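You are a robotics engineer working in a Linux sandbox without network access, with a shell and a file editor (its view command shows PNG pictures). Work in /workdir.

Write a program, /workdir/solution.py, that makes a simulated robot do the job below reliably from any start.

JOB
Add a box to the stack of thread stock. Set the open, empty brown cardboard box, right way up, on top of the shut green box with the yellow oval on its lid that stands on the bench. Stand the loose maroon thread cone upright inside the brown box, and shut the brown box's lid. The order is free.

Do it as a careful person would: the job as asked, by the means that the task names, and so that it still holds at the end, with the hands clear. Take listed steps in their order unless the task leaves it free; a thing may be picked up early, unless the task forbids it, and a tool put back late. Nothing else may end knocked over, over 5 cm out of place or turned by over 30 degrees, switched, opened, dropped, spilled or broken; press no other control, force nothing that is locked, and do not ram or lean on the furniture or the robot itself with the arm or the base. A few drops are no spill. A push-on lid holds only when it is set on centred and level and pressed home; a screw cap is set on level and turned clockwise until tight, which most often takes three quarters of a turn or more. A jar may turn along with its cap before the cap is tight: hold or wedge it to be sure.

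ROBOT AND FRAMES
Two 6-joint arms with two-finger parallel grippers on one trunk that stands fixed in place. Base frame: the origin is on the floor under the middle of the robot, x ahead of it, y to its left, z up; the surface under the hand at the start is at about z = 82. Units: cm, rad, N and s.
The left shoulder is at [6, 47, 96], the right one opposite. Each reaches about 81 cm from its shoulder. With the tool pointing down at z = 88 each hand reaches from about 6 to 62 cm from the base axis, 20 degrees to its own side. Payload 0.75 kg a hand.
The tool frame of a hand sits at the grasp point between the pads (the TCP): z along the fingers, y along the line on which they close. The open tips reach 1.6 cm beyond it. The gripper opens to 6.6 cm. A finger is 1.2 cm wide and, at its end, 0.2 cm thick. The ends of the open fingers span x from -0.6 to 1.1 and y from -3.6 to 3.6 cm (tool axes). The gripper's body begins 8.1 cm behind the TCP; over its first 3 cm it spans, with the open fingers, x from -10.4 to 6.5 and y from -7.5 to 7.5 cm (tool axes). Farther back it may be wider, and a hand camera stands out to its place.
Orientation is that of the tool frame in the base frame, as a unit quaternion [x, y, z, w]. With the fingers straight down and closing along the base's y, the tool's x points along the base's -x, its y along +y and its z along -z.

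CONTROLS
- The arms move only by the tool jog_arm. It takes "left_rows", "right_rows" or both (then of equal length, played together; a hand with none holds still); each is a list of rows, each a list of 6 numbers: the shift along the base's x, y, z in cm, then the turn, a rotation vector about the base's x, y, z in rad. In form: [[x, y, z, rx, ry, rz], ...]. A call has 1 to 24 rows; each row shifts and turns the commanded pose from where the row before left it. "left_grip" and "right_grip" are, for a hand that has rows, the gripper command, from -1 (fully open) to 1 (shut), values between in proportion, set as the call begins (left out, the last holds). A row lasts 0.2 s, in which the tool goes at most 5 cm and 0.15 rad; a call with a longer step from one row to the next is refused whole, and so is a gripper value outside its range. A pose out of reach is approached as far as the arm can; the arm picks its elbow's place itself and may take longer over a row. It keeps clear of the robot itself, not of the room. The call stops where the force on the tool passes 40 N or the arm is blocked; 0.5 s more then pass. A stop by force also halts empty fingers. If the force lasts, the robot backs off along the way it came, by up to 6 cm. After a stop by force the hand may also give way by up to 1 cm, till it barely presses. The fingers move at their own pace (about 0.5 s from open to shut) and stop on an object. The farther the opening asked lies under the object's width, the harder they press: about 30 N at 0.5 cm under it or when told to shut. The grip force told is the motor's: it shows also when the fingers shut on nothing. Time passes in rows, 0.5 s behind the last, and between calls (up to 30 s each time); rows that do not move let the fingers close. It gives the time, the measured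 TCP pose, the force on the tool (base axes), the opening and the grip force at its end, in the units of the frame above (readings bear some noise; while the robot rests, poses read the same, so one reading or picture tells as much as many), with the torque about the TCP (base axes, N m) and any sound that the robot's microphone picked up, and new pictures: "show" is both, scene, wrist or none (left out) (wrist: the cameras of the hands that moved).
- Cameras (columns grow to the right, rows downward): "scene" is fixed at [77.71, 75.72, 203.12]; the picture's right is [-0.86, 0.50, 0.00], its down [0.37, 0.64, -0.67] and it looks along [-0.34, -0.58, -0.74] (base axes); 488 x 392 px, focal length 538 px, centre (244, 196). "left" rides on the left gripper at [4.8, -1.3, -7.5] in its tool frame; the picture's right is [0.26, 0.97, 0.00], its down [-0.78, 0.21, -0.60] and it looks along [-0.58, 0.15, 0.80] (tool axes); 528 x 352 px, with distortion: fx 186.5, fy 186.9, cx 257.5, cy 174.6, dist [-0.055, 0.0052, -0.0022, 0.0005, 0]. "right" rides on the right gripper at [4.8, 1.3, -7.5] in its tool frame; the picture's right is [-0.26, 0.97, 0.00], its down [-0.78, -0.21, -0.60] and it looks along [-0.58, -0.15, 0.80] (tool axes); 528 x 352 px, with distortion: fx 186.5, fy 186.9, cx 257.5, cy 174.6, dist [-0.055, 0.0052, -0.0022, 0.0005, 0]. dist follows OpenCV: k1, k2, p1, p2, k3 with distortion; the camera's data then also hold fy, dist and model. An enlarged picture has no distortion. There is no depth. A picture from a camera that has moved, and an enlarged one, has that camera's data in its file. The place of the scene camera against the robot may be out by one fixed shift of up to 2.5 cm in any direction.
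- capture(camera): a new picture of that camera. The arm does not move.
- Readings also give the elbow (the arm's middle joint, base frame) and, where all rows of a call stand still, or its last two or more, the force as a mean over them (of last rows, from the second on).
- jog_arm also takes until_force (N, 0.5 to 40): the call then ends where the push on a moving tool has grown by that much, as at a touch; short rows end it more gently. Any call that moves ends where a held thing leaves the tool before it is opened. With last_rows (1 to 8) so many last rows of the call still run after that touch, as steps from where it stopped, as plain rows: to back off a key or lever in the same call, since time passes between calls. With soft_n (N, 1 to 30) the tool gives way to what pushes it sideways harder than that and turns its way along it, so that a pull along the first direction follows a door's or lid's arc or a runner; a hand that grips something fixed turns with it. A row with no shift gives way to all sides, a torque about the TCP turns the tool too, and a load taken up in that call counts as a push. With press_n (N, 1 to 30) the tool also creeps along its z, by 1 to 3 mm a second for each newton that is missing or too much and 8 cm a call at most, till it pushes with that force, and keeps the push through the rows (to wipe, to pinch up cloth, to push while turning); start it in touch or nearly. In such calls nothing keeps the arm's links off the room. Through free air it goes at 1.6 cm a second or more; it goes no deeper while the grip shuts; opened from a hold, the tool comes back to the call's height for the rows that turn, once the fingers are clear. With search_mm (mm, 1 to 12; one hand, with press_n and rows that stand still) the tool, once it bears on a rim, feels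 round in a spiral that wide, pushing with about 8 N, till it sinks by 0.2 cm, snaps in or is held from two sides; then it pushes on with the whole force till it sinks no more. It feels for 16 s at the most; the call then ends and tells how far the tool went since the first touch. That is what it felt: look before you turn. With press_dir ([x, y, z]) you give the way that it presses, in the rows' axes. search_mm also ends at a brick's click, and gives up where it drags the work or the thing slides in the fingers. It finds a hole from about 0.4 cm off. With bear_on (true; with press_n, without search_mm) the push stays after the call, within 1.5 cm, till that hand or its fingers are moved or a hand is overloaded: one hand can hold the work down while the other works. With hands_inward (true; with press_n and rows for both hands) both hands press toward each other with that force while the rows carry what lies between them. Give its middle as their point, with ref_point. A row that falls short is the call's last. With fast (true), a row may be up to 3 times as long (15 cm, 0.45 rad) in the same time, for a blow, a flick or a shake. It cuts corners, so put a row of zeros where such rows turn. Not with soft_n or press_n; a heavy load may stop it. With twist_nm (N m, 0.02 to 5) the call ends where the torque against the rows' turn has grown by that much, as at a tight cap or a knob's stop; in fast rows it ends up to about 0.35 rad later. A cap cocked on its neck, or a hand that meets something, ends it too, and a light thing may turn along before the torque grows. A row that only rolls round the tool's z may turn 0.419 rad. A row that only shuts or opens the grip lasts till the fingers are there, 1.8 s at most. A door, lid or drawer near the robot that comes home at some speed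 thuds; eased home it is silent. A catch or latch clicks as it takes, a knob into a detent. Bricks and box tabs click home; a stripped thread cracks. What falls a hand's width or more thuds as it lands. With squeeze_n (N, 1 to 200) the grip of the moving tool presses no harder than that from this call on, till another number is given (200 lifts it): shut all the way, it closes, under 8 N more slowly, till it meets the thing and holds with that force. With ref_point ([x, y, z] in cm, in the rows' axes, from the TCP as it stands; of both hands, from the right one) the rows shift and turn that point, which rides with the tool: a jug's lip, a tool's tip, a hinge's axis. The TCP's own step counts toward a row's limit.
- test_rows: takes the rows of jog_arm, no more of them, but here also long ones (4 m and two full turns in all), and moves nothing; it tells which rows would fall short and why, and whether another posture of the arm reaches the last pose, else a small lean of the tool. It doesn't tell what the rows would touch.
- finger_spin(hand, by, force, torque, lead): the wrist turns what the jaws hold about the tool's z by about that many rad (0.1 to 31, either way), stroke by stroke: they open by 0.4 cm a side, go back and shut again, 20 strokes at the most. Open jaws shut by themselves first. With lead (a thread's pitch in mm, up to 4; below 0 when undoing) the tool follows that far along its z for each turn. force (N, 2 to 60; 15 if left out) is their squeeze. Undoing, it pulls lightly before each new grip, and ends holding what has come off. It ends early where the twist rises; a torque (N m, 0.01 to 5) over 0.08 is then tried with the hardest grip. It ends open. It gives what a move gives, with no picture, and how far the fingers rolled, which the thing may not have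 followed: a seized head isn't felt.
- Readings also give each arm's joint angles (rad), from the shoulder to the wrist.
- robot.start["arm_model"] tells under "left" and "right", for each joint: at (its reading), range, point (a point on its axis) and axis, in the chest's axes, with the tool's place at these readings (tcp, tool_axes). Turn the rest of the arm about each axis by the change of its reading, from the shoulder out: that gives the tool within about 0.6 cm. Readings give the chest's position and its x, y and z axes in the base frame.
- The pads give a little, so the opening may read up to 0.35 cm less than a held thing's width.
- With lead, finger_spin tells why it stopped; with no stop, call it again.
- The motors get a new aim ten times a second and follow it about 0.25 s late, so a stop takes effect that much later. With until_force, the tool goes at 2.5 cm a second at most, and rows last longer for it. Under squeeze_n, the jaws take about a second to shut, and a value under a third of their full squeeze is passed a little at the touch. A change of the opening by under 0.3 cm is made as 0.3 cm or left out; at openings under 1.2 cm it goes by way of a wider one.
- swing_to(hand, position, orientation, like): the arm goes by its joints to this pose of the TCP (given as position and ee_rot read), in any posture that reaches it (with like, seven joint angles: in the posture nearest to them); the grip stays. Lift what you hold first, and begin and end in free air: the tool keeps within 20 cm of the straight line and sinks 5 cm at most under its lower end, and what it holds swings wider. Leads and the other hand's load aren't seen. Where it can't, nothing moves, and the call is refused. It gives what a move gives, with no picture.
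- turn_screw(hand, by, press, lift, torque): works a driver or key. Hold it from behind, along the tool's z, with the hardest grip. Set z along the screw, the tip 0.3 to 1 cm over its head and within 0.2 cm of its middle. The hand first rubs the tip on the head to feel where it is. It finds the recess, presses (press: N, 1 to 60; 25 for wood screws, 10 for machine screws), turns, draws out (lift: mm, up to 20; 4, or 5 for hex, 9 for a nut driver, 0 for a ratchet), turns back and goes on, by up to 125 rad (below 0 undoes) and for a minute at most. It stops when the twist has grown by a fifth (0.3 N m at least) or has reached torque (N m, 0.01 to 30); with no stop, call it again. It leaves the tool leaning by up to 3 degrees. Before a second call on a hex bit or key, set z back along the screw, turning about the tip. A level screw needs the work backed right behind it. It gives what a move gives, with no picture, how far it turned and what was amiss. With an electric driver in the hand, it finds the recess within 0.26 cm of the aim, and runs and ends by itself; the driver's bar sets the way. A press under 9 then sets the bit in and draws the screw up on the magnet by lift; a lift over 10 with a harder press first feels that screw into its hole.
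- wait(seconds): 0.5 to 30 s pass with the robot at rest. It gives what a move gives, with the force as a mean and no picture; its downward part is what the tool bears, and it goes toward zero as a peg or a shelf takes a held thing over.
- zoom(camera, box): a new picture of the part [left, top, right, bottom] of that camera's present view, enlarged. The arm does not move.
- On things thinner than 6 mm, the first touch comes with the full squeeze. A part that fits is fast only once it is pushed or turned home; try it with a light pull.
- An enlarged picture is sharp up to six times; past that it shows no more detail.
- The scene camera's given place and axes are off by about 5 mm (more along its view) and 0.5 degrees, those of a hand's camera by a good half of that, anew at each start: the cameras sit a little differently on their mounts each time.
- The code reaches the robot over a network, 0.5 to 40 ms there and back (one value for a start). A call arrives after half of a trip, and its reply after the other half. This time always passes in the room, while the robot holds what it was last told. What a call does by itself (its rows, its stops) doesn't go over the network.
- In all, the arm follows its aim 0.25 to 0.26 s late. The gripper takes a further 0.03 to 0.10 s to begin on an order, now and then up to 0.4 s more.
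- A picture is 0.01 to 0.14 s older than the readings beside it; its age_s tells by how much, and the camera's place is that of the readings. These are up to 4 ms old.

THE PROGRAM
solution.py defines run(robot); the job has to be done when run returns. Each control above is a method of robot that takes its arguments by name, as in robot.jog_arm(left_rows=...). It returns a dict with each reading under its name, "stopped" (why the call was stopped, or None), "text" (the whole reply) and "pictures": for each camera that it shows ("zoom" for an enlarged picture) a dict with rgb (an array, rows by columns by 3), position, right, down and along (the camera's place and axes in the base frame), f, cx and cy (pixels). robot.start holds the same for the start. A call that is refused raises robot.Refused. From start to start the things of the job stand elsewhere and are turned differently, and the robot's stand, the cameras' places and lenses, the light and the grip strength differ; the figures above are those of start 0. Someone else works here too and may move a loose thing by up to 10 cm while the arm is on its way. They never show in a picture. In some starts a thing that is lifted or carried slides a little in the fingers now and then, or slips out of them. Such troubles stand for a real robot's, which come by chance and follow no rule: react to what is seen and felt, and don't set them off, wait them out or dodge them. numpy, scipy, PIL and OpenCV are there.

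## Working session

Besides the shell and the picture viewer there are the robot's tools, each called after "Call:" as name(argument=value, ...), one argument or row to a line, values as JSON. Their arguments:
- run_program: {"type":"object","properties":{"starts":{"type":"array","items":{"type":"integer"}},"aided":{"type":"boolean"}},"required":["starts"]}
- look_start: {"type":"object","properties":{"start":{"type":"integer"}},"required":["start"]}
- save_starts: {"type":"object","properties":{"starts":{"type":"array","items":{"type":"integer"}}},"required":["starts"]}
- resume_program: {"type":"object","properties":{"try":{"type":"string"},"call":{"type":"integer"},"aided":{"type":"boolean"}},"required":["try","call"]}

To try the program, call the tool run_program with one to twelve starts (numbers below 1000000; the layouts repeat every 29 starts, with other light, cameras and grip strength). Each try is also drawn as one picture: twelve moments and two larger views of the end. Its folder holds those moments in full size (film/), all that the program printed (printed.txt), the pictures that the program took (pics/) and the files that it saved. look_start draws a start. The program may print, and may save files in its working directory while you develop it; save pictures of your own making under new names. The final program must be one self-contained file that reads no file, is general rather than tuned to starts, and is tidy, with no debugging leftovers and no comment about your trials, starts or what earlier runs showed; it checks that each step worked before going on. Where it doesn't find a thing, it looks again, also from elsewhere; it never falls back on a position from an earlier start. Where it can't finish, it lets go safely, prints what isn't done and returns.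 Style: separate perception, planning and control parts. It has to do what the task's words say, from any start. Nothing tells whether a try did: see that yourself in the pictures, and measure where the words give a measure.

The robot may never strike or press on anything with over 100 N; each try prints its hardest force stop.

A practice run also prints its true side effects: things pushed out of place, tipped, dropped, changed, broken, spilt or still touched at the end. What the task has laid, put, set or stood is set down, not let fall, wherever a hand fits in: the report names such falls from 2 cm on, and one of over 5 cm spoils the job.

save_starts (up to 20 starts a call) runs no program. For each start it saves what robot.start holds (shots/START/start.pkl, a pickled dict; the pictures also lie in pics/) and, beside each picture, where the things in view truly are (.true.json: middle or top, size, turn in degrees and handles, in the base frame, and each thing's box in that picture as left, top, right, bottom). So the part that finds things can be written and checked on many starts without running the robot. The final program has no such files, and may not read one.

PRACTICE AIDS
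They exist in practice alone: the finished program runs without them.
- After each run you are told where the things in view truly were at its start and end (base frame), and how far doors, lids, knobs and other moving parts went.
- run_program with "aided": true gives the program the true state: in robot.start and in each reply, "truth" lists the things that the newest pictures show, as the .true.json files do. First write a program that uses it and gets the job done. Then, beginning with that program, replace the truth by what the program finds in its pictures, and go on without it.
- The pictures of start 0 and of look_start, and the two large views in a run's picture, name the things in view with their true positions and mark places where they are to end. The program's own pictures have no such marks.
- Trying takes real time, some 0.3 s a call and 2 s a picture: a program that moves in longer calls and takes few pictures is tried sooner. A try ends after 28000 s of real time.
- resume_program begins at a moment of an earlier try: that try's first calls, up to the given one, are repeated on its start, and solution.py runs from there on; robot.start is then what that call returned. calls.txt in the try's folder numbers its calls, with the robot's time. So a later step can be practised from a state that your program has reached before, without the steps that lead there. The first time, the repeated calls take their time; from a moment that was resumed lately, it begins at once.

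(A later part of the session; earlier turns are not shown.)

```bash
cd /workdir; cat src/a_head.py src/e_job.py
```

```text
"""Stack the open brown box on the green box, stand the maroon cone in it and shut its lid.

Parts: geometry, perception, planning, control, and the job that ties them together.
Lengths are in cm, angles in degrees unless a name says otherwise.
"""
import itertools
from collections import Counter, namedtuple

import cv2
import numpy as np
from scipy.ndimage import maximum_filter
from scipy.optimize import minimize
from scipy.spatial.transform import Rotation

# ======================================================================================
# Geometry
# ======================================================================================

UP = np.array([0.0, 0.0, 1.0])
BENCH_Z = 82.0

# The frame of a thing lies in the middle of its underside. The brown box has its x toward
# the front, away from the hinge; both boxes are long in y.
BROWN = np.array([6.0, 10.0, 9.7])      # half width, half length, height
GREEN = np.array([6.25, 13.0, 11.8])
WALL = 0.3
HINGE = np.array([-6.0, 0.0, 9.8])
LID_LENGTH = 12.15
FLAP = np.array([11.8, 9.4, -1.85])     # a corner of the tuck flap, in the lid's frame
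LID_OPEN, LID_AJAR = 110.0, 8.0     # ajar, the flap rests on the rim
CONE_HEIGHT = 8.7
CONE_PROFILE = np.array([[0.0, 2.15], [0.6, 2.25], [6.9, 1.7], [7.3, 0.9], [8.7, 0.85]])  # z, radius

GRIP_HEIGHT = 4.3

# Cuts through a finger, in the tool frame: z, least and greatest x, outer y beyond the pad.
FINGER = np.array([[1.6, -0.3, 0.8, 0.2], [0.0, -0.7, 1.3, 0.8], [-1.3, -1.1, 1.7, 1.3],
                   [-2.6, -1.5, 2.2, 1.9], [-4.0, -2.0, 3.2, 2.4], [-5.3, -2.3, 3.4, 2.7],
                   [-6.6, -2.3, 2.8, 2.8], [-8.0, -1.7, 2.5, 2.8]])
FINGERTIP = np.array([[[1.21, 0.97, -0.4], [0.65, 0.53, 1.6]], [[0.65, 0, 1.6], [-0.14, 0, 1.6]],
                      [[-0.14, 0, 1.6], [-0.59, 0, -0.9]]])     # the edges that its camera sees
TIP = np.array([0.0, 0.0, 1.6])
FULL_OPEN = 6.6
CAMERA = np.array([4.8, 0.0, -7.5])     # a hand's camera in the tool frame


def about(axis, degrees):
    return Rotation.from_euler(axis, degrees, degrees=True).as_matrix()


def from_rotvec(vector):
    return Rotation.from_rotvec(vector).as_matrix()


def to_rotvec(matrix):
    return Rotation.from_matrix(matrix).as_rotvec()


def norm(vectors):
    return np.linalg.norm(vectors, axis=-1)


def unit(vectors):
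    return vectors / np.maximum(norm(vectors), 1e-9)[..., None]


def wrap(degrees, period=360.0):
    return (degrees + period / 2) % period - period / 2


def heading(vector):
    return float(np.degrees(np.arctan2(vector[1], vector[0])))


def turn_between(a, b):
    """The smallest rotation that takes direction a to direction b."""
    axis = np.cross(a, b)
    return from_rotvec(unit(axis) * np.arctan2(norm(axis), a @ b))


class Pose:
    """A place p and a rotation R."""

    def __init__(self, p, R=np.eye(3)):
        self.p, self.R = np.array(p, float), R

    def __call__(self, points):
        return np.asarray(points, float) @ self.R.T + self.p

    def __matmul__(self, other):
        return Pose(self(other.p), self.R @ other.R)

    def inverse(self):
        return Pose(-self.R.T @ self.p, self.R.T)

    def shifted(self, shift):
        return Pose(self.p + shift, self.R)

    def raised(self, height):
        return self.shifted(height * UP)

    def backed(self, distance):
        return self.shifted(-distance * self.R[:, 2])

    def turned(self, R, pivot):
        return Pose(pivot + R @ (self.p - pivot), R @ self.R)

    def levelled(self, z=None):
        return standing(self.p[0], self.p[1], self.p[2] if z is None else z, self.yaw)

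    @property
    def yaw(self):
        return heading(turn_between(self.R[:, 2], UP) @ self.R[:, 0])

    @property
    def tilt(self):
        return float(np.degrees(np.arccos(np.clip(self.R[2, 2], -1, 1))))


def standing(x, y, z, yaw=0.0):
    return Pose([x, y, z], about('z', yaw))


def lying(x, y, z, yaw=0.0):
    """The cone on its side on the level z, with its middle over x and y and its top toward yaw."""
    R = about('z', yaw) @ about('y', 95)
    return Pose([x, y, z + 1.9] - CONE_HEIGHT / 2 * R[:, 2], R)


def middle(cone):
    return cone([0, 0, CONE_HEIGHT / 2])


def height_of_width(width):
    """The height at which the tapering cone is so wide."""
    return float(np.interp(width / 2, CONE_PROFILE[:0:-1, 1], CONE_PROFILE[:0:-1, 0]))


def lid_frame(angle):
    """The lid in the brown box's frame, with x from the hinge to the free edge."""
    return Pose(HINGE, about('y', -angle))



# ======================================================================================
# The job
# ======================================================================================

class Job:
    """Takes up the cone, stacks the box, stands the cone in it and shuts the lid. The cone comes
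    first, as the open lid of the stacked box may overhang the place where it stands."""

    ROUNDS, REPEATS = 40, 4

    def __init__(self, robot):
        self.refused = robot.Refused
        link = Link(robot)
        self.left, self.right = Arm(link, 'left'), Arm(link, 'right')
        self.eyes = Eyes(robot, (self.left, self.right))
        self.green = self.box = self.cone = None
        self.lid = LID_OPEN
        self.loading = self.cone_hold = self.grip_opening = self.box_hold = self.box_goal = None
        self.spare_reach = 1.2
        self.cone_inside = False
        self.tries = Counter()

    # ---- getting about

    def obstacles(self, cone=True, box=True):
        blocks = [BENCH]
        if self.green is not None:
            blocks.append(solid_block(self.green, GREEN))
        if box and self.box is not None and self.box_hold is None:
            blocks += brown_blocks(self.box, self.lid)
        if cone and self.cone is not None and self.cone_hold is None:
            blocks.append(solid_block(self.cone, np.array([2.0, 2.0, CONE_HEIGHT])))
        return blocks

    def travel(self, arm, goal, detours=(), tolerance=0.3):
        balls, pace = hand_balls(arm.side, arm.opening), Arm.FREE
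        if arm is self.left and self.cone_hold is not None:
            balls, pace = np.vstack([balls, cone_balls(self.cone_hold)]), Arm.CARRY
        other = self.right if arm is self.left else self.left
        blocks = self.obstacles() + other.reach.blocks(other.tool)
        arm.follow(route(arm.reach, arm.aim, goal, balls, blocks, detours), pace, tolerance)

    def park(self, arm):
        sights = [thing([0, y, z]) for thing in (self.green, self.box) if thing is not None
                  for y in (-10, 0, 10) for z in (5, 20)]
        sights = sights or [[x, y, BENCH_Z + 8] for x in (35, 55) for y in (-25, -5, 15)]
        goal = parking_pose(arm.reach, self.eyes.wide.origin, sights)
        if norm(goal.p - arm.aim.p) > 1:
            self.travel(arm, goal, tolerance=1.5)

    # ---- finding the boxes

    def search_by_hand(self, shape, spots, levels, turn):
        for x, y in spots:
            arm = self.left if y > 5 and self.cone_hold is None else self.right
            spot = np.array([x, y, BENCH_Z])
            for pose in viewing_poses(arm.reach, spot, [heading(spot - arm.reach.shoulder)]):
                self.travel(arm, pose, tolerance=1)
                view = self.eyes.wrist(arm)
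                fit = max((self.eyes.sweep(view, shape, self.eyes.expect(arm, standing(x, y, z, 270), 2), 20, turn)
                           for z in levels), key=merit)
                found = self.eyes.unskew(arm, fit) if fit.score > 0.55 and fit.seen > 70 else None
                self.park(arm)
                if found is not None:
                    return found
        return None

    def search(self, name, shape, spots, levels, turn):
        pose = (self.eyes.search_scene(shape, spots, levels, turn)
                or self.search_by_hand(shape, spots, levels, turn))
        if pose is None:
            raise Setback(f'the {name} box is not to be seen')
        return pose

    def survey(self):
        """Find both boxes without knowing anything about their places."""
        for arm in (self.left, self.right):
            self.park(arm)
        green = self.search('green', green_shape(), [(48, 5), (48, -30), (48, 40)], [BENCH_Z], 90)
        x, y = green.p[:2]
        box = self.search('brown', brown_shape(self.lid), [(x + 5, y - 28), (x + 5, y + 28)], [BENCH_Z], 180)
        self.green, self.box = green.levelled(BENCH_Z), box.levelled(BENCH_Z)

    def align_scene(self):
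        """Use the left hand's sight of the green box to take out the scene camera's sideways error."""
        arm = self.left
        for pose in viewing_poses(arm.reach, self.green.p, [heading(self.green.p - arm.reach.shoulder)]):
            self.travel(arm, pose, tolerance=1)
            fit = self.eyes.track(self.eyes.wrist(arm), green_shape(), self.eyes.expect(arm, self.green, 2))
            if fit is not None and fit.score > 0.55:
                error = 0.8 * (self.green.p - self.eyes.unskew(arm, fit).p) * [1, 1, 0]
                self.eyes.correct_scene(error)
                self.green, self.box = self.green.shifted(-error), self.box.shifted(-error)
        self.choose_loading()

    def choose_loading(self):
        """Plan the filling of the box, each time with more reach to spare."""
        self.loading = plan_loading(self.left.reach, self.green, self.spare_reach)
        self.spare_reach += 1.5

    def on_top(self, pose):
        return pose.p[2] > BENCH_Z + GREEN[2] / 2

    def grounded(self, pose):
        """A pose of the brown box, put on the level of the bench or of the green box's top."""
        return pose.levelled(BENCH_Z + self.on_top(pose) * GREEN[2])

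    def look_at_green(self, view):
        view.hide_box(self.box, BROWN, self.green.p)
        fit = self.eyes.track(view, green_shape(), self.eyes.expect(None, self.green, 0.7), 11, 24)
        if fit is not None:
            self.green = fit.pose.levelled(BENCH_Z)

    def refresh(self):
        """Bring the places of both boxes and the angle of the lid up to date."""
        self.box = self.grounded(self.box)
        self.look_at_green(self.eyes.scene(self.green([0, 0, 7]), 24))
        view = self.eyes.scene(self.box([0, 0, 7]), 27)
        if not self.on_top(self.box):
            view.hide_box(self.green, GREEN, self.box.p)
        shape = brown_shape(self.lid)
        fit = self.eyes.track(view, shape, self.eyes.expect(None, self.box, 1.2), 12, 42)
        if fit is None:
            self.box = self.grounded(self.search('brown', shape, [self.box.p[:2], self.green.p[:2] + [5, -28]],
                                                 [BENCH_Z, BENCH_Z + GREEN[2]], 180))
        else:
            self.box, self.lid = self.grounded(fit.pose), lid_angle(view, fit.pose, self.lid)

    def see_box(self, arm, place, radius=0, turn=0, lid=False):
        """Measure the standing brown box with a hand's camera, given how far off it may well be
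        and how far at the most, and its lid if asked. Tells whether it was seen."""
        view = self.eyes.wrist(arm, self.cone_hold if arm is self.left else None)
        fit = self.eyes.track(view, brown_shape(self.lid), self.eyes.expect(arm, self.box, place), radius, turn)
        if fit is None or fit.pose.tilt > 14:
            return False
        if lid:
            self.lid = lid_angle(view, fit.pose, self.lid)
        self.box = self.eyes.unskew(arm, fit)
        return True

    def stands_within(self, place, across, along, turn):
        """Whether the brown box stands on the green one, this close to a place."""
        off = stack_pose(self.green, place).inverse() @ self.box
        return self.on_top(self.box) and abs(off.p[0]) < across and abs(off.p[1]) < along and abs(off.yaw) < turn

    # ---- the cone

    @property
    def spare_spot(self):
        """A place on the bench beside the green box, clear of the lid of the stacked box."""
        return self.green.p + [-3, 28, 0]

    def find_cone(self):
        arm, centre = self.left, self.green.p + [0, 22, 0]
        spots = [(centre + shift, azimuth) for shift, azimuth in (
            ([0, 0, 0], 0), ([0, 0, 0], -60), ([0, 20, 0], -20), ([15, 0, 0], -30), ([-8, -12, 0], -50))]
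        if self.cone is not None:
            spots.insert(0, (np.r_[self.cone.p[:2], BENCH_Z], heading(self.cone.p - arm.reach.shoulder)))
        for spot, azimuth in spots:
            for pose in viewing_poses(arm.reach, spot, [azimuth]):
                self.travel(arm, pose, tolerance=1)
                view = self.eyes.wrist(arm)
                view.hide_box(self.green, GREEN, spot)
                cone = self.eyes.loose_cone(arm, view, spot, 22)
                if cone is not None:
                    return cone
        raise Setback('the cone is not to be seen')

    def see_cone(self, radius):
        """Measure the loose cone from close by; gives how far it has shifted, or None if that is much."""
        arm, before = self.left, self.cone
        seen = self.eyes.loose_cone(arm, self.eyes.wrist(arm), np.r_[middle(before)[:2], BENCH_Z], radius, before)
        if seen is None:
            raise Setback('the cone is no longer where it was')
        self.cone, shift = seen, middle(seen) - middle(before)
        return shift if norm(shift[:2]) < 1.5 and seen.R[:, 2] @ before.R[:, 2] > 0.97 else None

    def take_cone(self):
        arm = self.left
        arm.grip(FULL_OPEN)
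        self.cone = self.find_cone()

        def planned():
            return plan_cone_grasp(arm.reach, self.cone, self.loading, self.spare_spot, self.obstacles(cone=False))

        self.travel(arm, arm.reach.drawn_in(planned().backed(10).raised(4)), tolerance=1)
        self.see_cone(12)
        for _ in range(4):
            grasp = planned()
            self.travel(arm, grasp.backed(6).raised(1))
            shift = self.see_cone(12)
            if shift is not None:
                break
        else:
            raise Setback('the cone does not stay in its place')
        grasp = grasp.shifted(shift)
        arm.creep([grasp.backed(4.5), grasp.backed(1.5)])
        self.grip_cone(grasp)
        arm.creep([arm.aim.raised(3)])
        self.check_cone()

    def grip_cone(self, grasp):
        """Bring the narrow fingertips right onto the cone's axis, and shut them."""
        arm = self.left
        for _ in range(5):
            shift = self.see_cone(4)
            if shift is None or norm(shift) > 1.5:
                raise Setback('the cone is not between the fingers')
            grasp = grasp.shifted(shift)
            miss = grasp(TIP) - arm.tool(TIP)
            if (np.abs(miss @ grasp.R) < [0.2, 0.5, 0.4]).all():
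                break
            arm.creep([grasp], 0.9)
        arm.grip(0, squeeze_n=18)
        if not self.gripping():
            raise Setback('the fingers missed the cone')
        seen, meant = arm.tool.inverse() @ self.cone, cone_hold(self.loading.lean)
        self.cone_hold = Pose(seen.p, turn_between(meant.R[:, 2], seen.R[:, 2]) @ meant.R)
< truncated lines 363-379 >
...eeds_regrip(self):
        """Whether the cone sits in the fingers unfit for the box, or has slid so that it may slip out."""
        slant = (self.cone_hold.inverse() @ cone_hold(self.loading.lean)).tilt
        return slant > 15 or (self.tries['stand_cone'] < 5 and (slant > 4.5 or self.cone_slipping()))

    def release_cone(self, goal, beyond, opening):
        arm = self.left
        arm.set_down(goal, beyond)
        arm.ease_off()
        arm.grip(opening)
        self.cone, self.cone_hold = arm.tool @ self.cone_hold, None

    def stand_cone(self):
        """Stand the held cone on the bench, to be taken anew; right below, if it is slipping."""
        arm = self.left
        cone = arm.tool @ self.cone_hold
        if not (self.cone_slipping() and cone.tilt < 12 and cone.p[2] < BENCH_Z + 6):
            tool, _ = plan_standing(arm.reach, arm.aim, self.cone_hold, self.spare_spot, self.obstacles())
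            cone = tool @ self.cone_hold
            self.travel(arm, tool.raised(5))
        self.check_cone()
        self.release_cone(cone.levelled(BENCH_Z) @ self.cone_hold.inverse(), 2.0, FULL_OPEN)
        arm.creep([arm.aim.backed(4).raised(1), arm.aim.backed(8).raised(4)])

    def hold_cone_aside(self):
        spot = self.spare_spot + 4 * UP
        pose = standing(*spot, heading(spot - self.left.reach.shoulder)) @ self.cone_hold.inverse()
        if norm(pose.p - self.left.aim.p) > 3:
            self.travel(self.left, pose, tolerance=1.5)

    def plan_entry(self, doubt=0.0):
        """The hand's way into the brown box, in the box's frame. The box may be so much nearer than it seems."""
        reach = self.left.reach
        for nearer in (0.0, doubt, 2 * doubt):
            box = self.box.shifted(-nearer * reach.outward(self.box.p))
            path = entry_path(reach, box, self.lid, self.cone_hold)
            if path is not None:
                return [box.inverse() @ pose for pose in path]
        self.choose_loading()
        raise Setback('the inside of the box is out of reach')

    def put_cone(self):
        arm = self.left
        above = self.box @ self.plan_entry(0.8)[0]
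        door = doorstep(arm.reach, self.box, above)
        self.travel(arm, door, around_lid(self.box, arm.aim, above))
        if not self.see_box(arm, 1.2, 11, 24):
            arm.follow([arm.reach.leaned_out(door.turned(about('z', 25), door.p).raised(2))], Arm.CARRY)
            if not self.see_box(arm, 1.2, 11, 24):
                raise Setback('the box is not in front of the cone')
        path = self.plan_entry(0.8)
        try:
            arm.follow([self.box @ path[0]], Arm.CARRY)
            self.check_cone()
            self.see_box(arm, 0.6)
            path = self.plan_entry()
            arm.follow([self.box @ path[0]], Arm.FINE)
            arm.creep([self.box @ pose for pose in path[1:3]])
            self.see_box(arm, 0.4)
            arm.creep([self.box @ pose for pose in path[3:-1]])
            self.release_cone(self.box @ path[-1], 1.0, CONE_RELEASE_OPENING)
        except Setback:
            self.note_losses()
            raise
        finally:
            poses = [self.box @ pose for pose in path[::-1]]
            arm.creep([pose for pose in poses if pose.p[2] > arm.aim.p[2] + 1], 1.4)
            arm.follow([doorstep(arm.reach, self.box, poses[-1])], Arm.CARRY, 1)
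        self.cone_inside = self.look_inside(presume=True)

    def over_box(self, cone):
        return cone is not None and (np.abs(self.box.inverse()(cone.p)[:2]) < BROWN[:2]).all()

    def look_inside(self, presume=False):
        """Whether the cone stands in the brown box; as presumed, if it is not seen from any side."""
        spot = self.box([*self.box.inverse()(self.cone.p)[:2], WALL])
        arms, visited, fallen = (self.left, self.right), [], False
        options = [(share - 0.1 * (arm is self.right), arm, pose) for arm in arms
                   for share, pose in lookouts(arm.reach, self.box, self.lid, spot, self.obstacles())]
        for _, arm, pose in sorted(options, key=lambda option: -option[0]):
            if len(visited) < 3 and all(norm(pose(CAMERA) - eye) > 6 for eye in visited):
                visited.append(pose(CAMERA))
                self.park(self.right if arm is self.left else self.left)
                arm.grip(FULL_OPEN)
                self.travel(arm, pose, around_lid(self.box, arm.aim, pose), 1)
                local = self.box.inverse()(spot)
                self.see_box(arm, 1.0)
                spot = self.box(local)
                seen = self.eyes.cone_in_box(arm, self.box, self.lid, spot)
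                if self.over_box(seen):
                    if seen.tilt < 45:
                        return True
                    fallen = True
        if fallen:
            raise Impasse('the cone has fallen over inside the box')
        self.cone = None
        return presume

    # ---- the box

    def loading_pose(self):
        return stack_pose(self.green, self.loading.place)

    def take_box(self):
        arm = self.right
        arm.grip(FULL_OPEN)
        for _ in range(4):
            grasp, goal = plan_transfer(arm.reach, self.box, self.lid, self.green, self.loading_pose())
            expected = self.box @ grasp
            self.travel(arm, pinch_viewpoint(arm.reach, expected, self.obstacles()), tolerance=1)
            if not self.see_box(arm, 1.5, 12, 42):
                raise Setback('the brown box is not in front of the hand')
            if steps_between(expected, self.box @ grasp, 3.5, 0.25) > 1:
                continue
            expected = self.box @ grasp
            self.travel(arm, pinch_standoff(arm.reach, expected))
            if self.see_box(arm, 0.6, 12, 42) and steps_between(expected, self.box @ grasp, 2, 0.12) == 1:
                break
        else:
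            raise Setback('the brown box does not stay in its place')
        arm.grip(PINCH_OPENING)
        pinch = self.box @ grasp
        arm.follow([arm.reach.drawn_in(pinch.raised(5.5), Reach.UTMOST)], Arm.FINE)
        arm.creep([pinch.raised(4), pinch.raised(1)])
        arm.creep([pinch], 0.6)
        self.pinch_box(goal)

    def pinch_box(self, goal):
        arm = self.right
        arm.grip(0)
        if not self.pinching():
            raise Setback('the fingers missed the wall of the box')
        self.box_hold, self.box_goal = arm.tool.inverse() @ self.box, goal

    def pinching(self):
        return 0.08 < self.right.opening < 1.0

    def see_stack(self):
        """Measure in the scene camera the brown box, held over the green box or standing on it."""
        arm, held = self.right, self.box_hold is not None
        if held:
            self.box = arm.tool @ self.box_hold
        belief = Belief(self.box, 1.0, 1, 0.6, 4, arm.tool.p) if held else self.eyes.expect(None, self.box, 1.5)
        view = self.eyes.scene(self.box([0, 0, 3]), 25)
        fit = self.eyes.track(view, brown_shape(self.lid), belief)
        if fit is not None:
            self.box = fit.pose if held else self.grounded(fit.pose)
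        if held:
            self.box_hold = arm.tool.inverse() @ self.box
        self.look_at_green(view)
        self.box_goal = self.loading_pose()

    def put_box(self):
        arm, on_top = self.right, self.on_top(self.box_goal)

        def end():
            return self.box_goal @ self.box_hold.inverse()

        arm.follow(carry_waypoints(arm.reach, arm.aim, end()), Arm.CARRY, 0.5)
        if on_top:
            self.see_stack()
            arm.follow([end().raised(CARRY_GAP)], Arm.FINE)
        for tries_left in (2, 1, 0):
            self.release_box(end(), 2.5)
            if on_top:
                self.see_stack()
            if not (on_top and tries_left) or self.stands_within(self.loading.place, 0.7, 1.0, 4):
                break
            self.pinch_box(self.box_goal)
            arm.creep([arm.aim.raised(2.0)])
            arm.follow([end().raised(2.0)], Arm.FINE)
        arm.creep([arm.aim.raised(6)])
        self.park(arm)

    def release_box(self, goal, beyond):
        arm = self.right
        if not self.pinching():
            raise Setback('the box is not in the fingers')
        arm.set_down(goal, beyond)
        arm.ease_off()
        box = self.grounded(arm.tool @ self.box_hold)
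        arm.grip(PINCH_OPENING)
        self.box, self.box_hold = box, None

    def lower_box(self):
        """Set the held box down where it is."""
        arm = self.right
        box = arm.tool @ self.box_hold
        over_green = (np.abs(self.green.inverse()(box.p)[:2]) < GREEN[:2]).all()
        self.release_box(arm.aim.raised(BENCH_Z + over_green * GREEN[2] - box.p[2]), 2.5)

    def square_up(self):
        """Push the shut box toward the middle of the green box, along or across it."""
        off = stack_pose(self.green).inverse() @ self.box
        axis = int(-off.p[1] > abs(off.p[0]))
        wall = np.sign(off.p[axis]) * np.eye(3)[axis]
        slack = 0.5 * (self.tries['square_up'] - 1)
        goal = stack_pose(self.green, (off.p * (1 - np.abs(wall)) - slack * wall)[:2])
        plans = {arm: plan_push(arm.reach, self.box, goal, wall, self.obstacles(box=False))
                 for arm in (self.left, self.right)}
        arm = min(plans, key=lambda arm: plans[arm][1])
        standoff, touch, end = plans[arm][0]
        arm.grip(FULL_OPEN)
        self.travel(arm, standoff, tolerance=0.5)
        arm.follow([touch.shifted(self.box.R @ wall * 2.5)], Arm.FINE)
        arm.creep([touch, end], 0.7)
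        self.box = goal
        arm.follow([standoff], Arm.CARRY, 1)
        self.park(arm)

    # ---- the lid

    def face_front(self):
        """Bring the right hand before the box's front wall, and measure the box from there."""
        arm = self.right
        arm.grip(FULL_OPEN)
        self.travel(arm, backstop_pose(self.box).shifted(self.box.R @ [7, 0, 4]), tolerance=0.5)
        if not self.see_box(arm, 1.2, 6, 18):
            raise Setback('the front of the box is not to be seen')

    def shut_lid(self):
        arm, helper = self.left, self.right
        arm.grip(0)
        poses = plan_lid_sweep(arm.reach, self.box, self.lid)
        behind = poses[0].shifted(self.box.R @ [-3, 0, 1])
        self.travel(arm, behind, around_lid(self.box, arm.aim, behind))
        top = self.box.p[2] + HINGE[2]
        self.face_front()
        backstop = backstop_pose(self.box)
        helper.follow([backstop.shifted(self.box.R @ [2, 0, 0])], Arm.FINE)
        helper.creep([backstop], 0.7)
        arm.creep(poses, 2.0)
        arm.set_down(poses[-1].raised(top + 0.5 - poses[-1](TIP)[2]), 2.0, Arm.GENTLE)
        self.lid = 0.0
        arm.creep([arm.aim.raised(5)], 2.5)
        helper.follow([backstop.shifted(self.box.R @ [7, 0, 4])], Arm.CARRY, 1)
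        self.park(arm)
        self.see_box(helper, 0.6, lid=True)
        self.park(helper)

    # ---- the whole

    def undone(self):
        stacked = self.box is not None and self.box_hold is None and self.stands_within((0, 0), 2.5, 4.5, 20)
        return [task for task, done in (('the brown box is not squarely on the green box', stacked),
                                        ('the cone does not stand in the brown box', self.cone_inside),
                                        ('the lid is not shut', self.lid < LID_AJAR)) if not done]

    def next_step(self):
        """The next thing that is to be done, or None."""
        if self.box is None:
            return self.survey
        if self.loading is None:
            return self.align_scene
        if self.box_hold is not None:
            return self.put_box
        if self.cone_hold is None and not self.cone_inside:
            self.cone_inside = self.over_box(self.cone) and self.look_inside()
            if not self.cone_inside:
                return self.take_cone
        if self.cone_hold is not None:
            if not self.needs_regrip():
                self.hold_cone_aside()
                self.check_cone()
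            if self.needs_regrip():
                return self.stand_cone
        else:
            self.park(self.left)
        self.park(self.right)
        self.refresh()
        if not self.cone_inside:
            return self.put_cone if self.stands_within(self.loading.place, 1.8, 2.2, 12) else self.take_box
        if self.lid >= LID_AJAR and self.tries['shut_lid'] < 3:
            return self.shut_lid
        off = stack_pose(self.green).inverse()(self.box.p)
        if self.on_top(self.box) and max(abs(off[0]), -off[1]) > 1.5 and self.tries['square_up'] < 4:
            return self.square_up
        return None

    def note_losses(self):
        """Take note of what has left the fingers, and of where it did so."""
        if self.box_hold is not None and not self.pinching():
            self.box, self.box_hold = self.grounded(self.right.tool @ self.box_hold), None
        if self.cone_hold is not None and not self.gripping():
            self.cone, self.cone_hold = Pose([*(self.left.tool @ self.cone_hold).p[:2], BENCH_Z]), None

    def recover(self):
        """Make sure of what the hands hold, and take empty hands out of the way."""
        self.note_losses()
        for arm, hold, opening in ((self.left, self.cone_hold, FULL_OPEN), (self.right, self.box_hold, PINCH_OPENING)):
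            if hold is None:
                arm.grip(opening)
                if arm.aim.p[2] < BENCH_Z + 26:
                    arm.creep([arm.aim.raised(6)], 2.0)
                self.park(arm)

    def let_go(self):
        """Set down what the hands still hold, and take them clear."""
        for _ in range(3):
            try:
                self.note_losses()
                if self.box_hold is not None:
                    self.lower_box()
                if self.cone_hold is not None:
                    self.stand_cone()
                self.recover()
                return
            except (Setback, self.refused) as setback:
                print(f'Setback while letting go: {setback}')

    def work(self):
        """Go from step to step; tells whether that came to its proper end."""
        troubled = False
        for _ in range(self.ROUNDS):
            try:
                if troubled:
                    self.recover()
                troubled = False
                step = self.next_step()
                if step is None:
                    return True
                self.tries[step.__name__] += 1
                step()
            except (Setback, self.refused) as setback:
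                print(f'Setback: {setback}')
                self.tries[str(setback)] += 1
                troubled = True
                if isinstance(setback, Impasse) or self.tries[str(setback)] >= self.REPEATS:
                    break
        return False

    def run(self):
        if not self.work():
            self.let_go()
        undone = self.undone()
        print(f'Not done: {"; ".join(undone)}.' if undone else 'Done.')


def run(robot):
    Job(robot).run()
```

```bash
cd /workdir; sed -n 205,250p src/e_job.py; cat src/d_control.py src/bb_eyes.py
```

```text
        """Bring the narrow fingertips right onto the cone's axis, and shut them."""
        arm = self.left
        for _ in range(5):
            shift = self.see_cone(4)
            if shift is None or norm(shift) > 1.5:
                raise Setback('the cone is not between the fingers')
            grasp = grasp.shifted(shift)
            miss = grasp(TIP) - arm.tool(TIP)
            if (np.abs(miss @ grasp.R) < [0.2, 0.5, 0.4]).all():
                break
            arm.creep([grasp], 0.9)
        arm.grip(0, squeeze_n=18)
        if not self.gripping():
            raise Setback('the fingers missed the cone')
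        seen, meant = arm.tool.inverse() @ self.cone, cone_hold(self.loading.lean)
        self.cone_hold = Pose(seen.p, turn_between(meant.R[:, 2], seen.R[:, 2]) @ meant.R)
        self.grip_opening = arm.opening

    def gripping(self):
        return 1.2 < self.left.opening < 4.8

    def check_cone(self):
        """Follow the cone as it slides in the fingers; their opening tells how high up they hold it."""
        if not self.gripping():
            raise Setback('the cone is not in the fingers')
        sunk = height_of_width(self.left.opening) - self.cone_hold.inverse()(TIP)[2]
        self.cone_hold = self.cone_hold @ Pose(-sunk * UP)

    def cone_slipping(self):
        opening = self.left.opening
        return opening > self.grip_opening + 0.04 or height_of_width(opening) > GRIP_HEIGHT + 1.3

    def needs_regrip(self):
        """Whether the cone sits in the fingers unfit for the box, or has slid so that it may slip out."""
        slant = (self.cone_hold.inverse() @ cone_hold(self.loading.lean)).tilt
        return slant > 15 or (self.tries['stand_cone'] < 5 and (slant > 4.5 or self.cone_slipping()))

    def release_cone(self, goal, beyond, opening):
        arm = self.left
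        arm.set_down(goal, beyond)
        arm.ease_off()
        arm.grip(opening)
        self.cone, self.cone_hold = arm.tool @ self.cone_hold, None

    def stand_cone(self):
        """Stand the held cone on the bench, to be taken anew; right below, if it is slipping."""

# ======================================================================================
# Control
# ======================================================================================

class Setback(Exception):
    """A step did not go as planned; the job looks at things again and carries on."""


class Bump(Setback):
    """The hand met something."""


class Impasse(Setback):
    """Something has happened that the job has no way to mend."""


class Link:
    """The robot, and its newest readings."""

    def __init__(self, robot):
        self.robot, self.readings = robot, robot.start

    def jog(self, **arguments):
        self.readings = self.robot.jog_arm(**arguments)
        return self.readings['stopped']


class Arm:
    """Moves one hand along poses, and makes up for the sag and friction of its joints."""

    # Paces, as the cm and rad of the longest row.
    FREE, CARRY, FINE, GENTLE = (4.0, 0.13), (2.4, 0.08), (1.2, 0.05), (0.12, 0.05)

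    def __init__(self, link, side):
        self.link, self.side = link, side
        self.reach = Reach(side, link.readings)
        self.skew = np.eye(3)       # from the orientation as read to the one the cameras show
        self.sighted = None         # where the skew was measured last
        self.resync()

    def read(self, name):
        return self.link.readings[f'{self.side}_{name}']

    @property
    def tool(self):
        return Pose(self.read('position'), self.skew @ Rotation.from_quat(self.read('ee_rot')).as_matrix())

    @property
    def opening(self):
        return self.read('width')

    @property
    def skew_doubt(self):
        """By how many degrees the skew may have changed since it was measured."""
        if self.sighted is None:
            return 3.5
        move = self.sighted.inverse() @ self.tool
        return min(1 + 0.06 * norm(move.p) + 2 * norm(to_rotvec(move.R)), 3.0)

    def resync(self):
        self.aim = self.tool
        self.command = Pose(self.aim.p, self.skew.T @ self.aim.R)
        self.bias = np.zeros(6)

    def correct_skew(self, R):
        """Take note that the hand is truly turned by R from where it was thought to be."""
        self.skew = from_rotvec(to_rotvec(R @ self.skew))
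        self.aim = Pose(self.aim.p, R @ self.aim.R)
        self.sighted = self.tool

    def jog(self, rows, **options):
        stopped = self.link.jog(**{f'{self.side}_rows': rows}, **options)
        if stopped:
            self.resync()
            raise (Setback if 'held thing' in stopped else Bump)(f'the {self.side} arm stopped: {stopped}')

    def play(self, poses):
        rows = []
        for pose in poses:
            command = Pose(pose.p + self.bias[:3], from_rotvec(self.bias[3:]) @ self.skew.T @ pose.R)
            count = steps_between(self.command, command, 4.8, 0.145)
            row = np.r_[command.p - self.command.p, to_rotvec(command.R @ self.command.R.T)] / count
            rows += [row.tolist()] * count
            self.command, self.aim = command, pose
        for first in range(0, len(rows), 24):
            self.jog(rows[first:first + 24])

    def error(self):
        tool = self.tool
        return np.r_[self.aim.p - tool.p, to_rotvec(self.aim.R @ tool.R.T)]

    def learn(self, gain=1.0):
        limit = [5, 5, 5, 0.25, 0.25, 0.25]
        self.bias = np.clip(self.bias + gain * self.error(), np.negative(limit), limit)

    def glide(self, goal, pace):
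        """Ease along the straight line to the goal, as far as it is within reach."""
        start = self.aim
        count = steps_between(start, goal, pace[0] / 1.5, pace[1] / 1.5)
        pieces = int(np.ceil(count / 22))
        shares = np.linspace(0, 1, int(np.ceil(count / pieces)) + 1)[1:]
        for piece in range(pieces):
            self.play([self.reach.drawn_in(blend(start, goal, (piece + share) / pieces), Reach.UTMOST)
                       for share in shares ** 2 * (3 - 2 * shares)])

    def settle(self, tolerance=0.25):
        for _ in range(3):
            error = self.error()
            if norm(error[:3]) < tolerance and norm(error[3:]) < tolerance / 12:
                break
            self.learn()
            self.play([self.aim])

    def follow(self, waypoints, pace, tolerance=0.25):
        for waypoint in waypoints[:-1]:
            self.glide(waypoint, pace)
            self.settle(1.2)
        self.glide(waypoints[-1], pace)
        self.settle(tolerance)

    def creep(self, waypoints, stride=1.6):
        """Go in short strides, each of which makes up for the error of the one before."""
        for goal in waypoints:
            start = self.aim
            count = steps_between(start, goal, stride, 0.08)
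            for share in np.arange(1, count + 1) / count:
                self.glide(blend(start, goal, share), self.FINE)
                self.learn(0.8)

    def set_down(self, goal, beyond, pace=FINE):
        """Lower the hand step by step to the goal, and up to so far beyond it, till it bears on
        something. The friction of the joints stalls it too, most of all at first, so a stall with
        little force has to last longer, and longer still if the goal is far below."""
        step, stalled, allowed = 0.5, 0.0, 2.5
        while self.tool.p[2] > goal.p[2] - beyond:
            height = self.tool.p[2]
            pose = blend(self.aim, goal, step / max(self.aim.p[2] - goal.p[2] - 1, step))
            try:
                self.glide(Pose([*pose.p[:2], self.aim.p[2] - step], pose.R), pace)
            except Bump:
                if self.tool.p[2] > goal.p[2] + 3:
                    raise
                return
            sunk = height - self.tool.p[2]
            stalled += step - sunk
            firm, longer = (9, 2.0) if self.tool.p[2] < goal.p[2] + 1.3 else (14, 3.5)
            if sunk > step / 2:
                stalled, allowed, lag = 0.0, 0.75, self.error()[2]
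                self.aim = self.aim.raised(-lag)
                self.bias[2] += lag
                self.learn(0.8)
            elif stalled >= allowed + longer * (self.read('force')[2] < firm):
                return

    def ease_off(self):
        """Stop pressing down."""
        self.glide(self.aim.raised(max(-self.error()[2] - 0.15, 0)), self.FINE)

    def grip(self, opening, **options):
        value = float(np.clip(1 - 2 * opening / FULL_OPEN, -1, 1))
        self.jog([[0.0] * 6], **{f'{self.side}_grip': value}, **options)



class Eyes:
    """Takes pictures and finds the things of the job in them."""

    KEPT, FOUND, SURE = 0.32, 0.44, 0.6     # scores for a thing in its place, elsewhere, beyond doubt

    def __init__(self, robot, arms):
        self.robot, self.arms = robot, arms
        self.wide = View(robot.start['pictures']['scene'])
        self.scene_error = np.zeros(3)
        self.mount_errors = {arm.side: mount_error(View(robot.start['pictures'][arm.side]), arm.tool, arm.opening)
                             for arm in arms}

    def correct_scene(self, error):
        """Take note that things appear shifted by this much more in the scene camera."""
        self.scene_error = self.scene_error + error
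        self.wide.origin = self.wide.origin - error

    def scene(self, centre, radius):
        size = self.wide.size
        half = np.minimum(radius * self.wide.scale(centre) * size / size[1], size / 2)
        middle = np.clip(self.wide.project(centre), half, size - half)
        box = np.clip(np.r_[middle - half, middle + half], 0, np.r_[size, size])
        picture = self.robot.zoom(camera='scene', box=box.tolist())['pictures']['zoom']
        view = View(picture, Pose(-self.scene_error))
        for arm in self.arms:
            centres, radii = arm.reach.balls(arm.tool, hand_balls(arm.side, arm.opening))
            view.hide_balls(centres, radii + 0.8)
        return view

    def wrist(self, arm, cone_hold=None):
        picture = self.robot.capture(camera=arm.side)['pictures'][arm.side]
        correction = Pose([0, 0, 0]).turned(arm.skew, arm.tool.p)
        view = View(picture, correction.shifted(-arm.tool.R @ self.mount_errors[arm.side]))
        hide_fingers(view, arm.tool, arm.opening)
        if cone_hold is not None:
            view.hide((arm.tool @ cone_hold)(cone_hull()), 8)
        return view

    @staticmethod
    def expect(arm, pose, place):
        """A belief about a thing at rest, for a hand's camera or else for the scene camera."""
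        if arm is None:
            return Belief(pose, place, 0.4 + 0.7 * place)
        return Belief(pose, place, 0.4 + 0.7 * place, 0.15 + place / 4, arm.skew_doubt, arm.tool.p)

    @staticmethod
    def unskew(arm, fit):
        """Correct a hand's skew by its camera's fit of a level thing; gives the thing's pose."""
        arm.correct_skew(fit.swing.T)
        return fit.pose.turned(fit.swing.T, arm.tool.p).levelled()

    @staticmethod
    def sweep(view, shape, belief, radius, turn):
        """The best fit within a radius and a turn, made sure against better ones next to it."""
        fit = locate(view, shape, belief, radius, turn, 8 + int(radius + turn / 20))
        if norm(fit.pose.p - belief.pose.p) > radius / 2:
            again = locate(view, shape, belief.moved(fit.pose.levelled(belief.pose.p[2])), 6, 12)
            fit = max(fit, again, key=merit)
        return fit

    def track(self, view, shape, belief, radius=0, turn=0):
        """The fit of a box where it is expected or, if clearly better, farther off; else None."""
        near = locate(view, shape, belief)
        if radius and merit(near) < self.SURE:
            far = self.sweep(view, shape, belief, radius, turn)
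            if merit(far) > merit(near) + 0.1 and far.score > self.FOUND:
                return far
        return near if near.score > self.KEPT else None

    def search_scene(self, shape, spots, levels, turn):
        """Search round some spots for a box, and confirm the best fit in a close picture."""
        fits = []
        for x, y in spots:
            view = self.scene(np.array([x, y, BENCH_Z + 8]), 38)
            fits += [self.sweep(view, shape, Belief(standing(x, y, z, 270), 1, 1), 24, turn) for z in levels]
            if max(fit.score for fit in fits) > self.SURE - 0.05:
                break
        guess = max(fits, key=merit).pose
        fit = self.sweep(self.scene(guess([0, 0, 8]), 22), shape, Belief(guess.levelled(), 1, 1), 7, 18)
        return fit.pose if fit.score > self.FOUND else None

    def loose_cone(self, arm, view, place, radius, known=None):
        """The cone, standing or lying, round a place and on its level; None if it is not seen.
        For a pose in which it is known to have been, less evidence will do."""
        def credit(fit):
            same = (known is not None and norm(middle(fit.pose) - middle(known)) < 3
                    and fit.pose.R[:, 2] @ known.R[:, 2] > 0.9)
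            return fit.score + 0.1 * same - 0.04 * (fit.pose.tilt > 45)

        fits = [locate_cone(view, self.expect(arm, Pose(place), 2), radius)]
        if fits[0].score < self.SURE:
            fits.append(locate_cone(view, self.expect(arm, lying(*place), 2), radius + 4, range(0, 360, 15)))
            if known is not None and known.tilt > 45:
                fits.append(locate(view, ConeShape(), self.expect(arm, lying(*place, heading(known.R[:, 2])), 1)))
        fit = max(fits, key=credit)
        return fit.pose if credit(fit) > self.FOUND - 0.04 else None

    def cone_in_box(self, arm, box, lid, place):
        view = self.wrist(arm)
        for corners in brown_shape(lid).screens(*box.inverse()([place, view.origin])):
            view.hide(box(corners), 2)
        return self.loose_cone(arm, view, place, 6)
```

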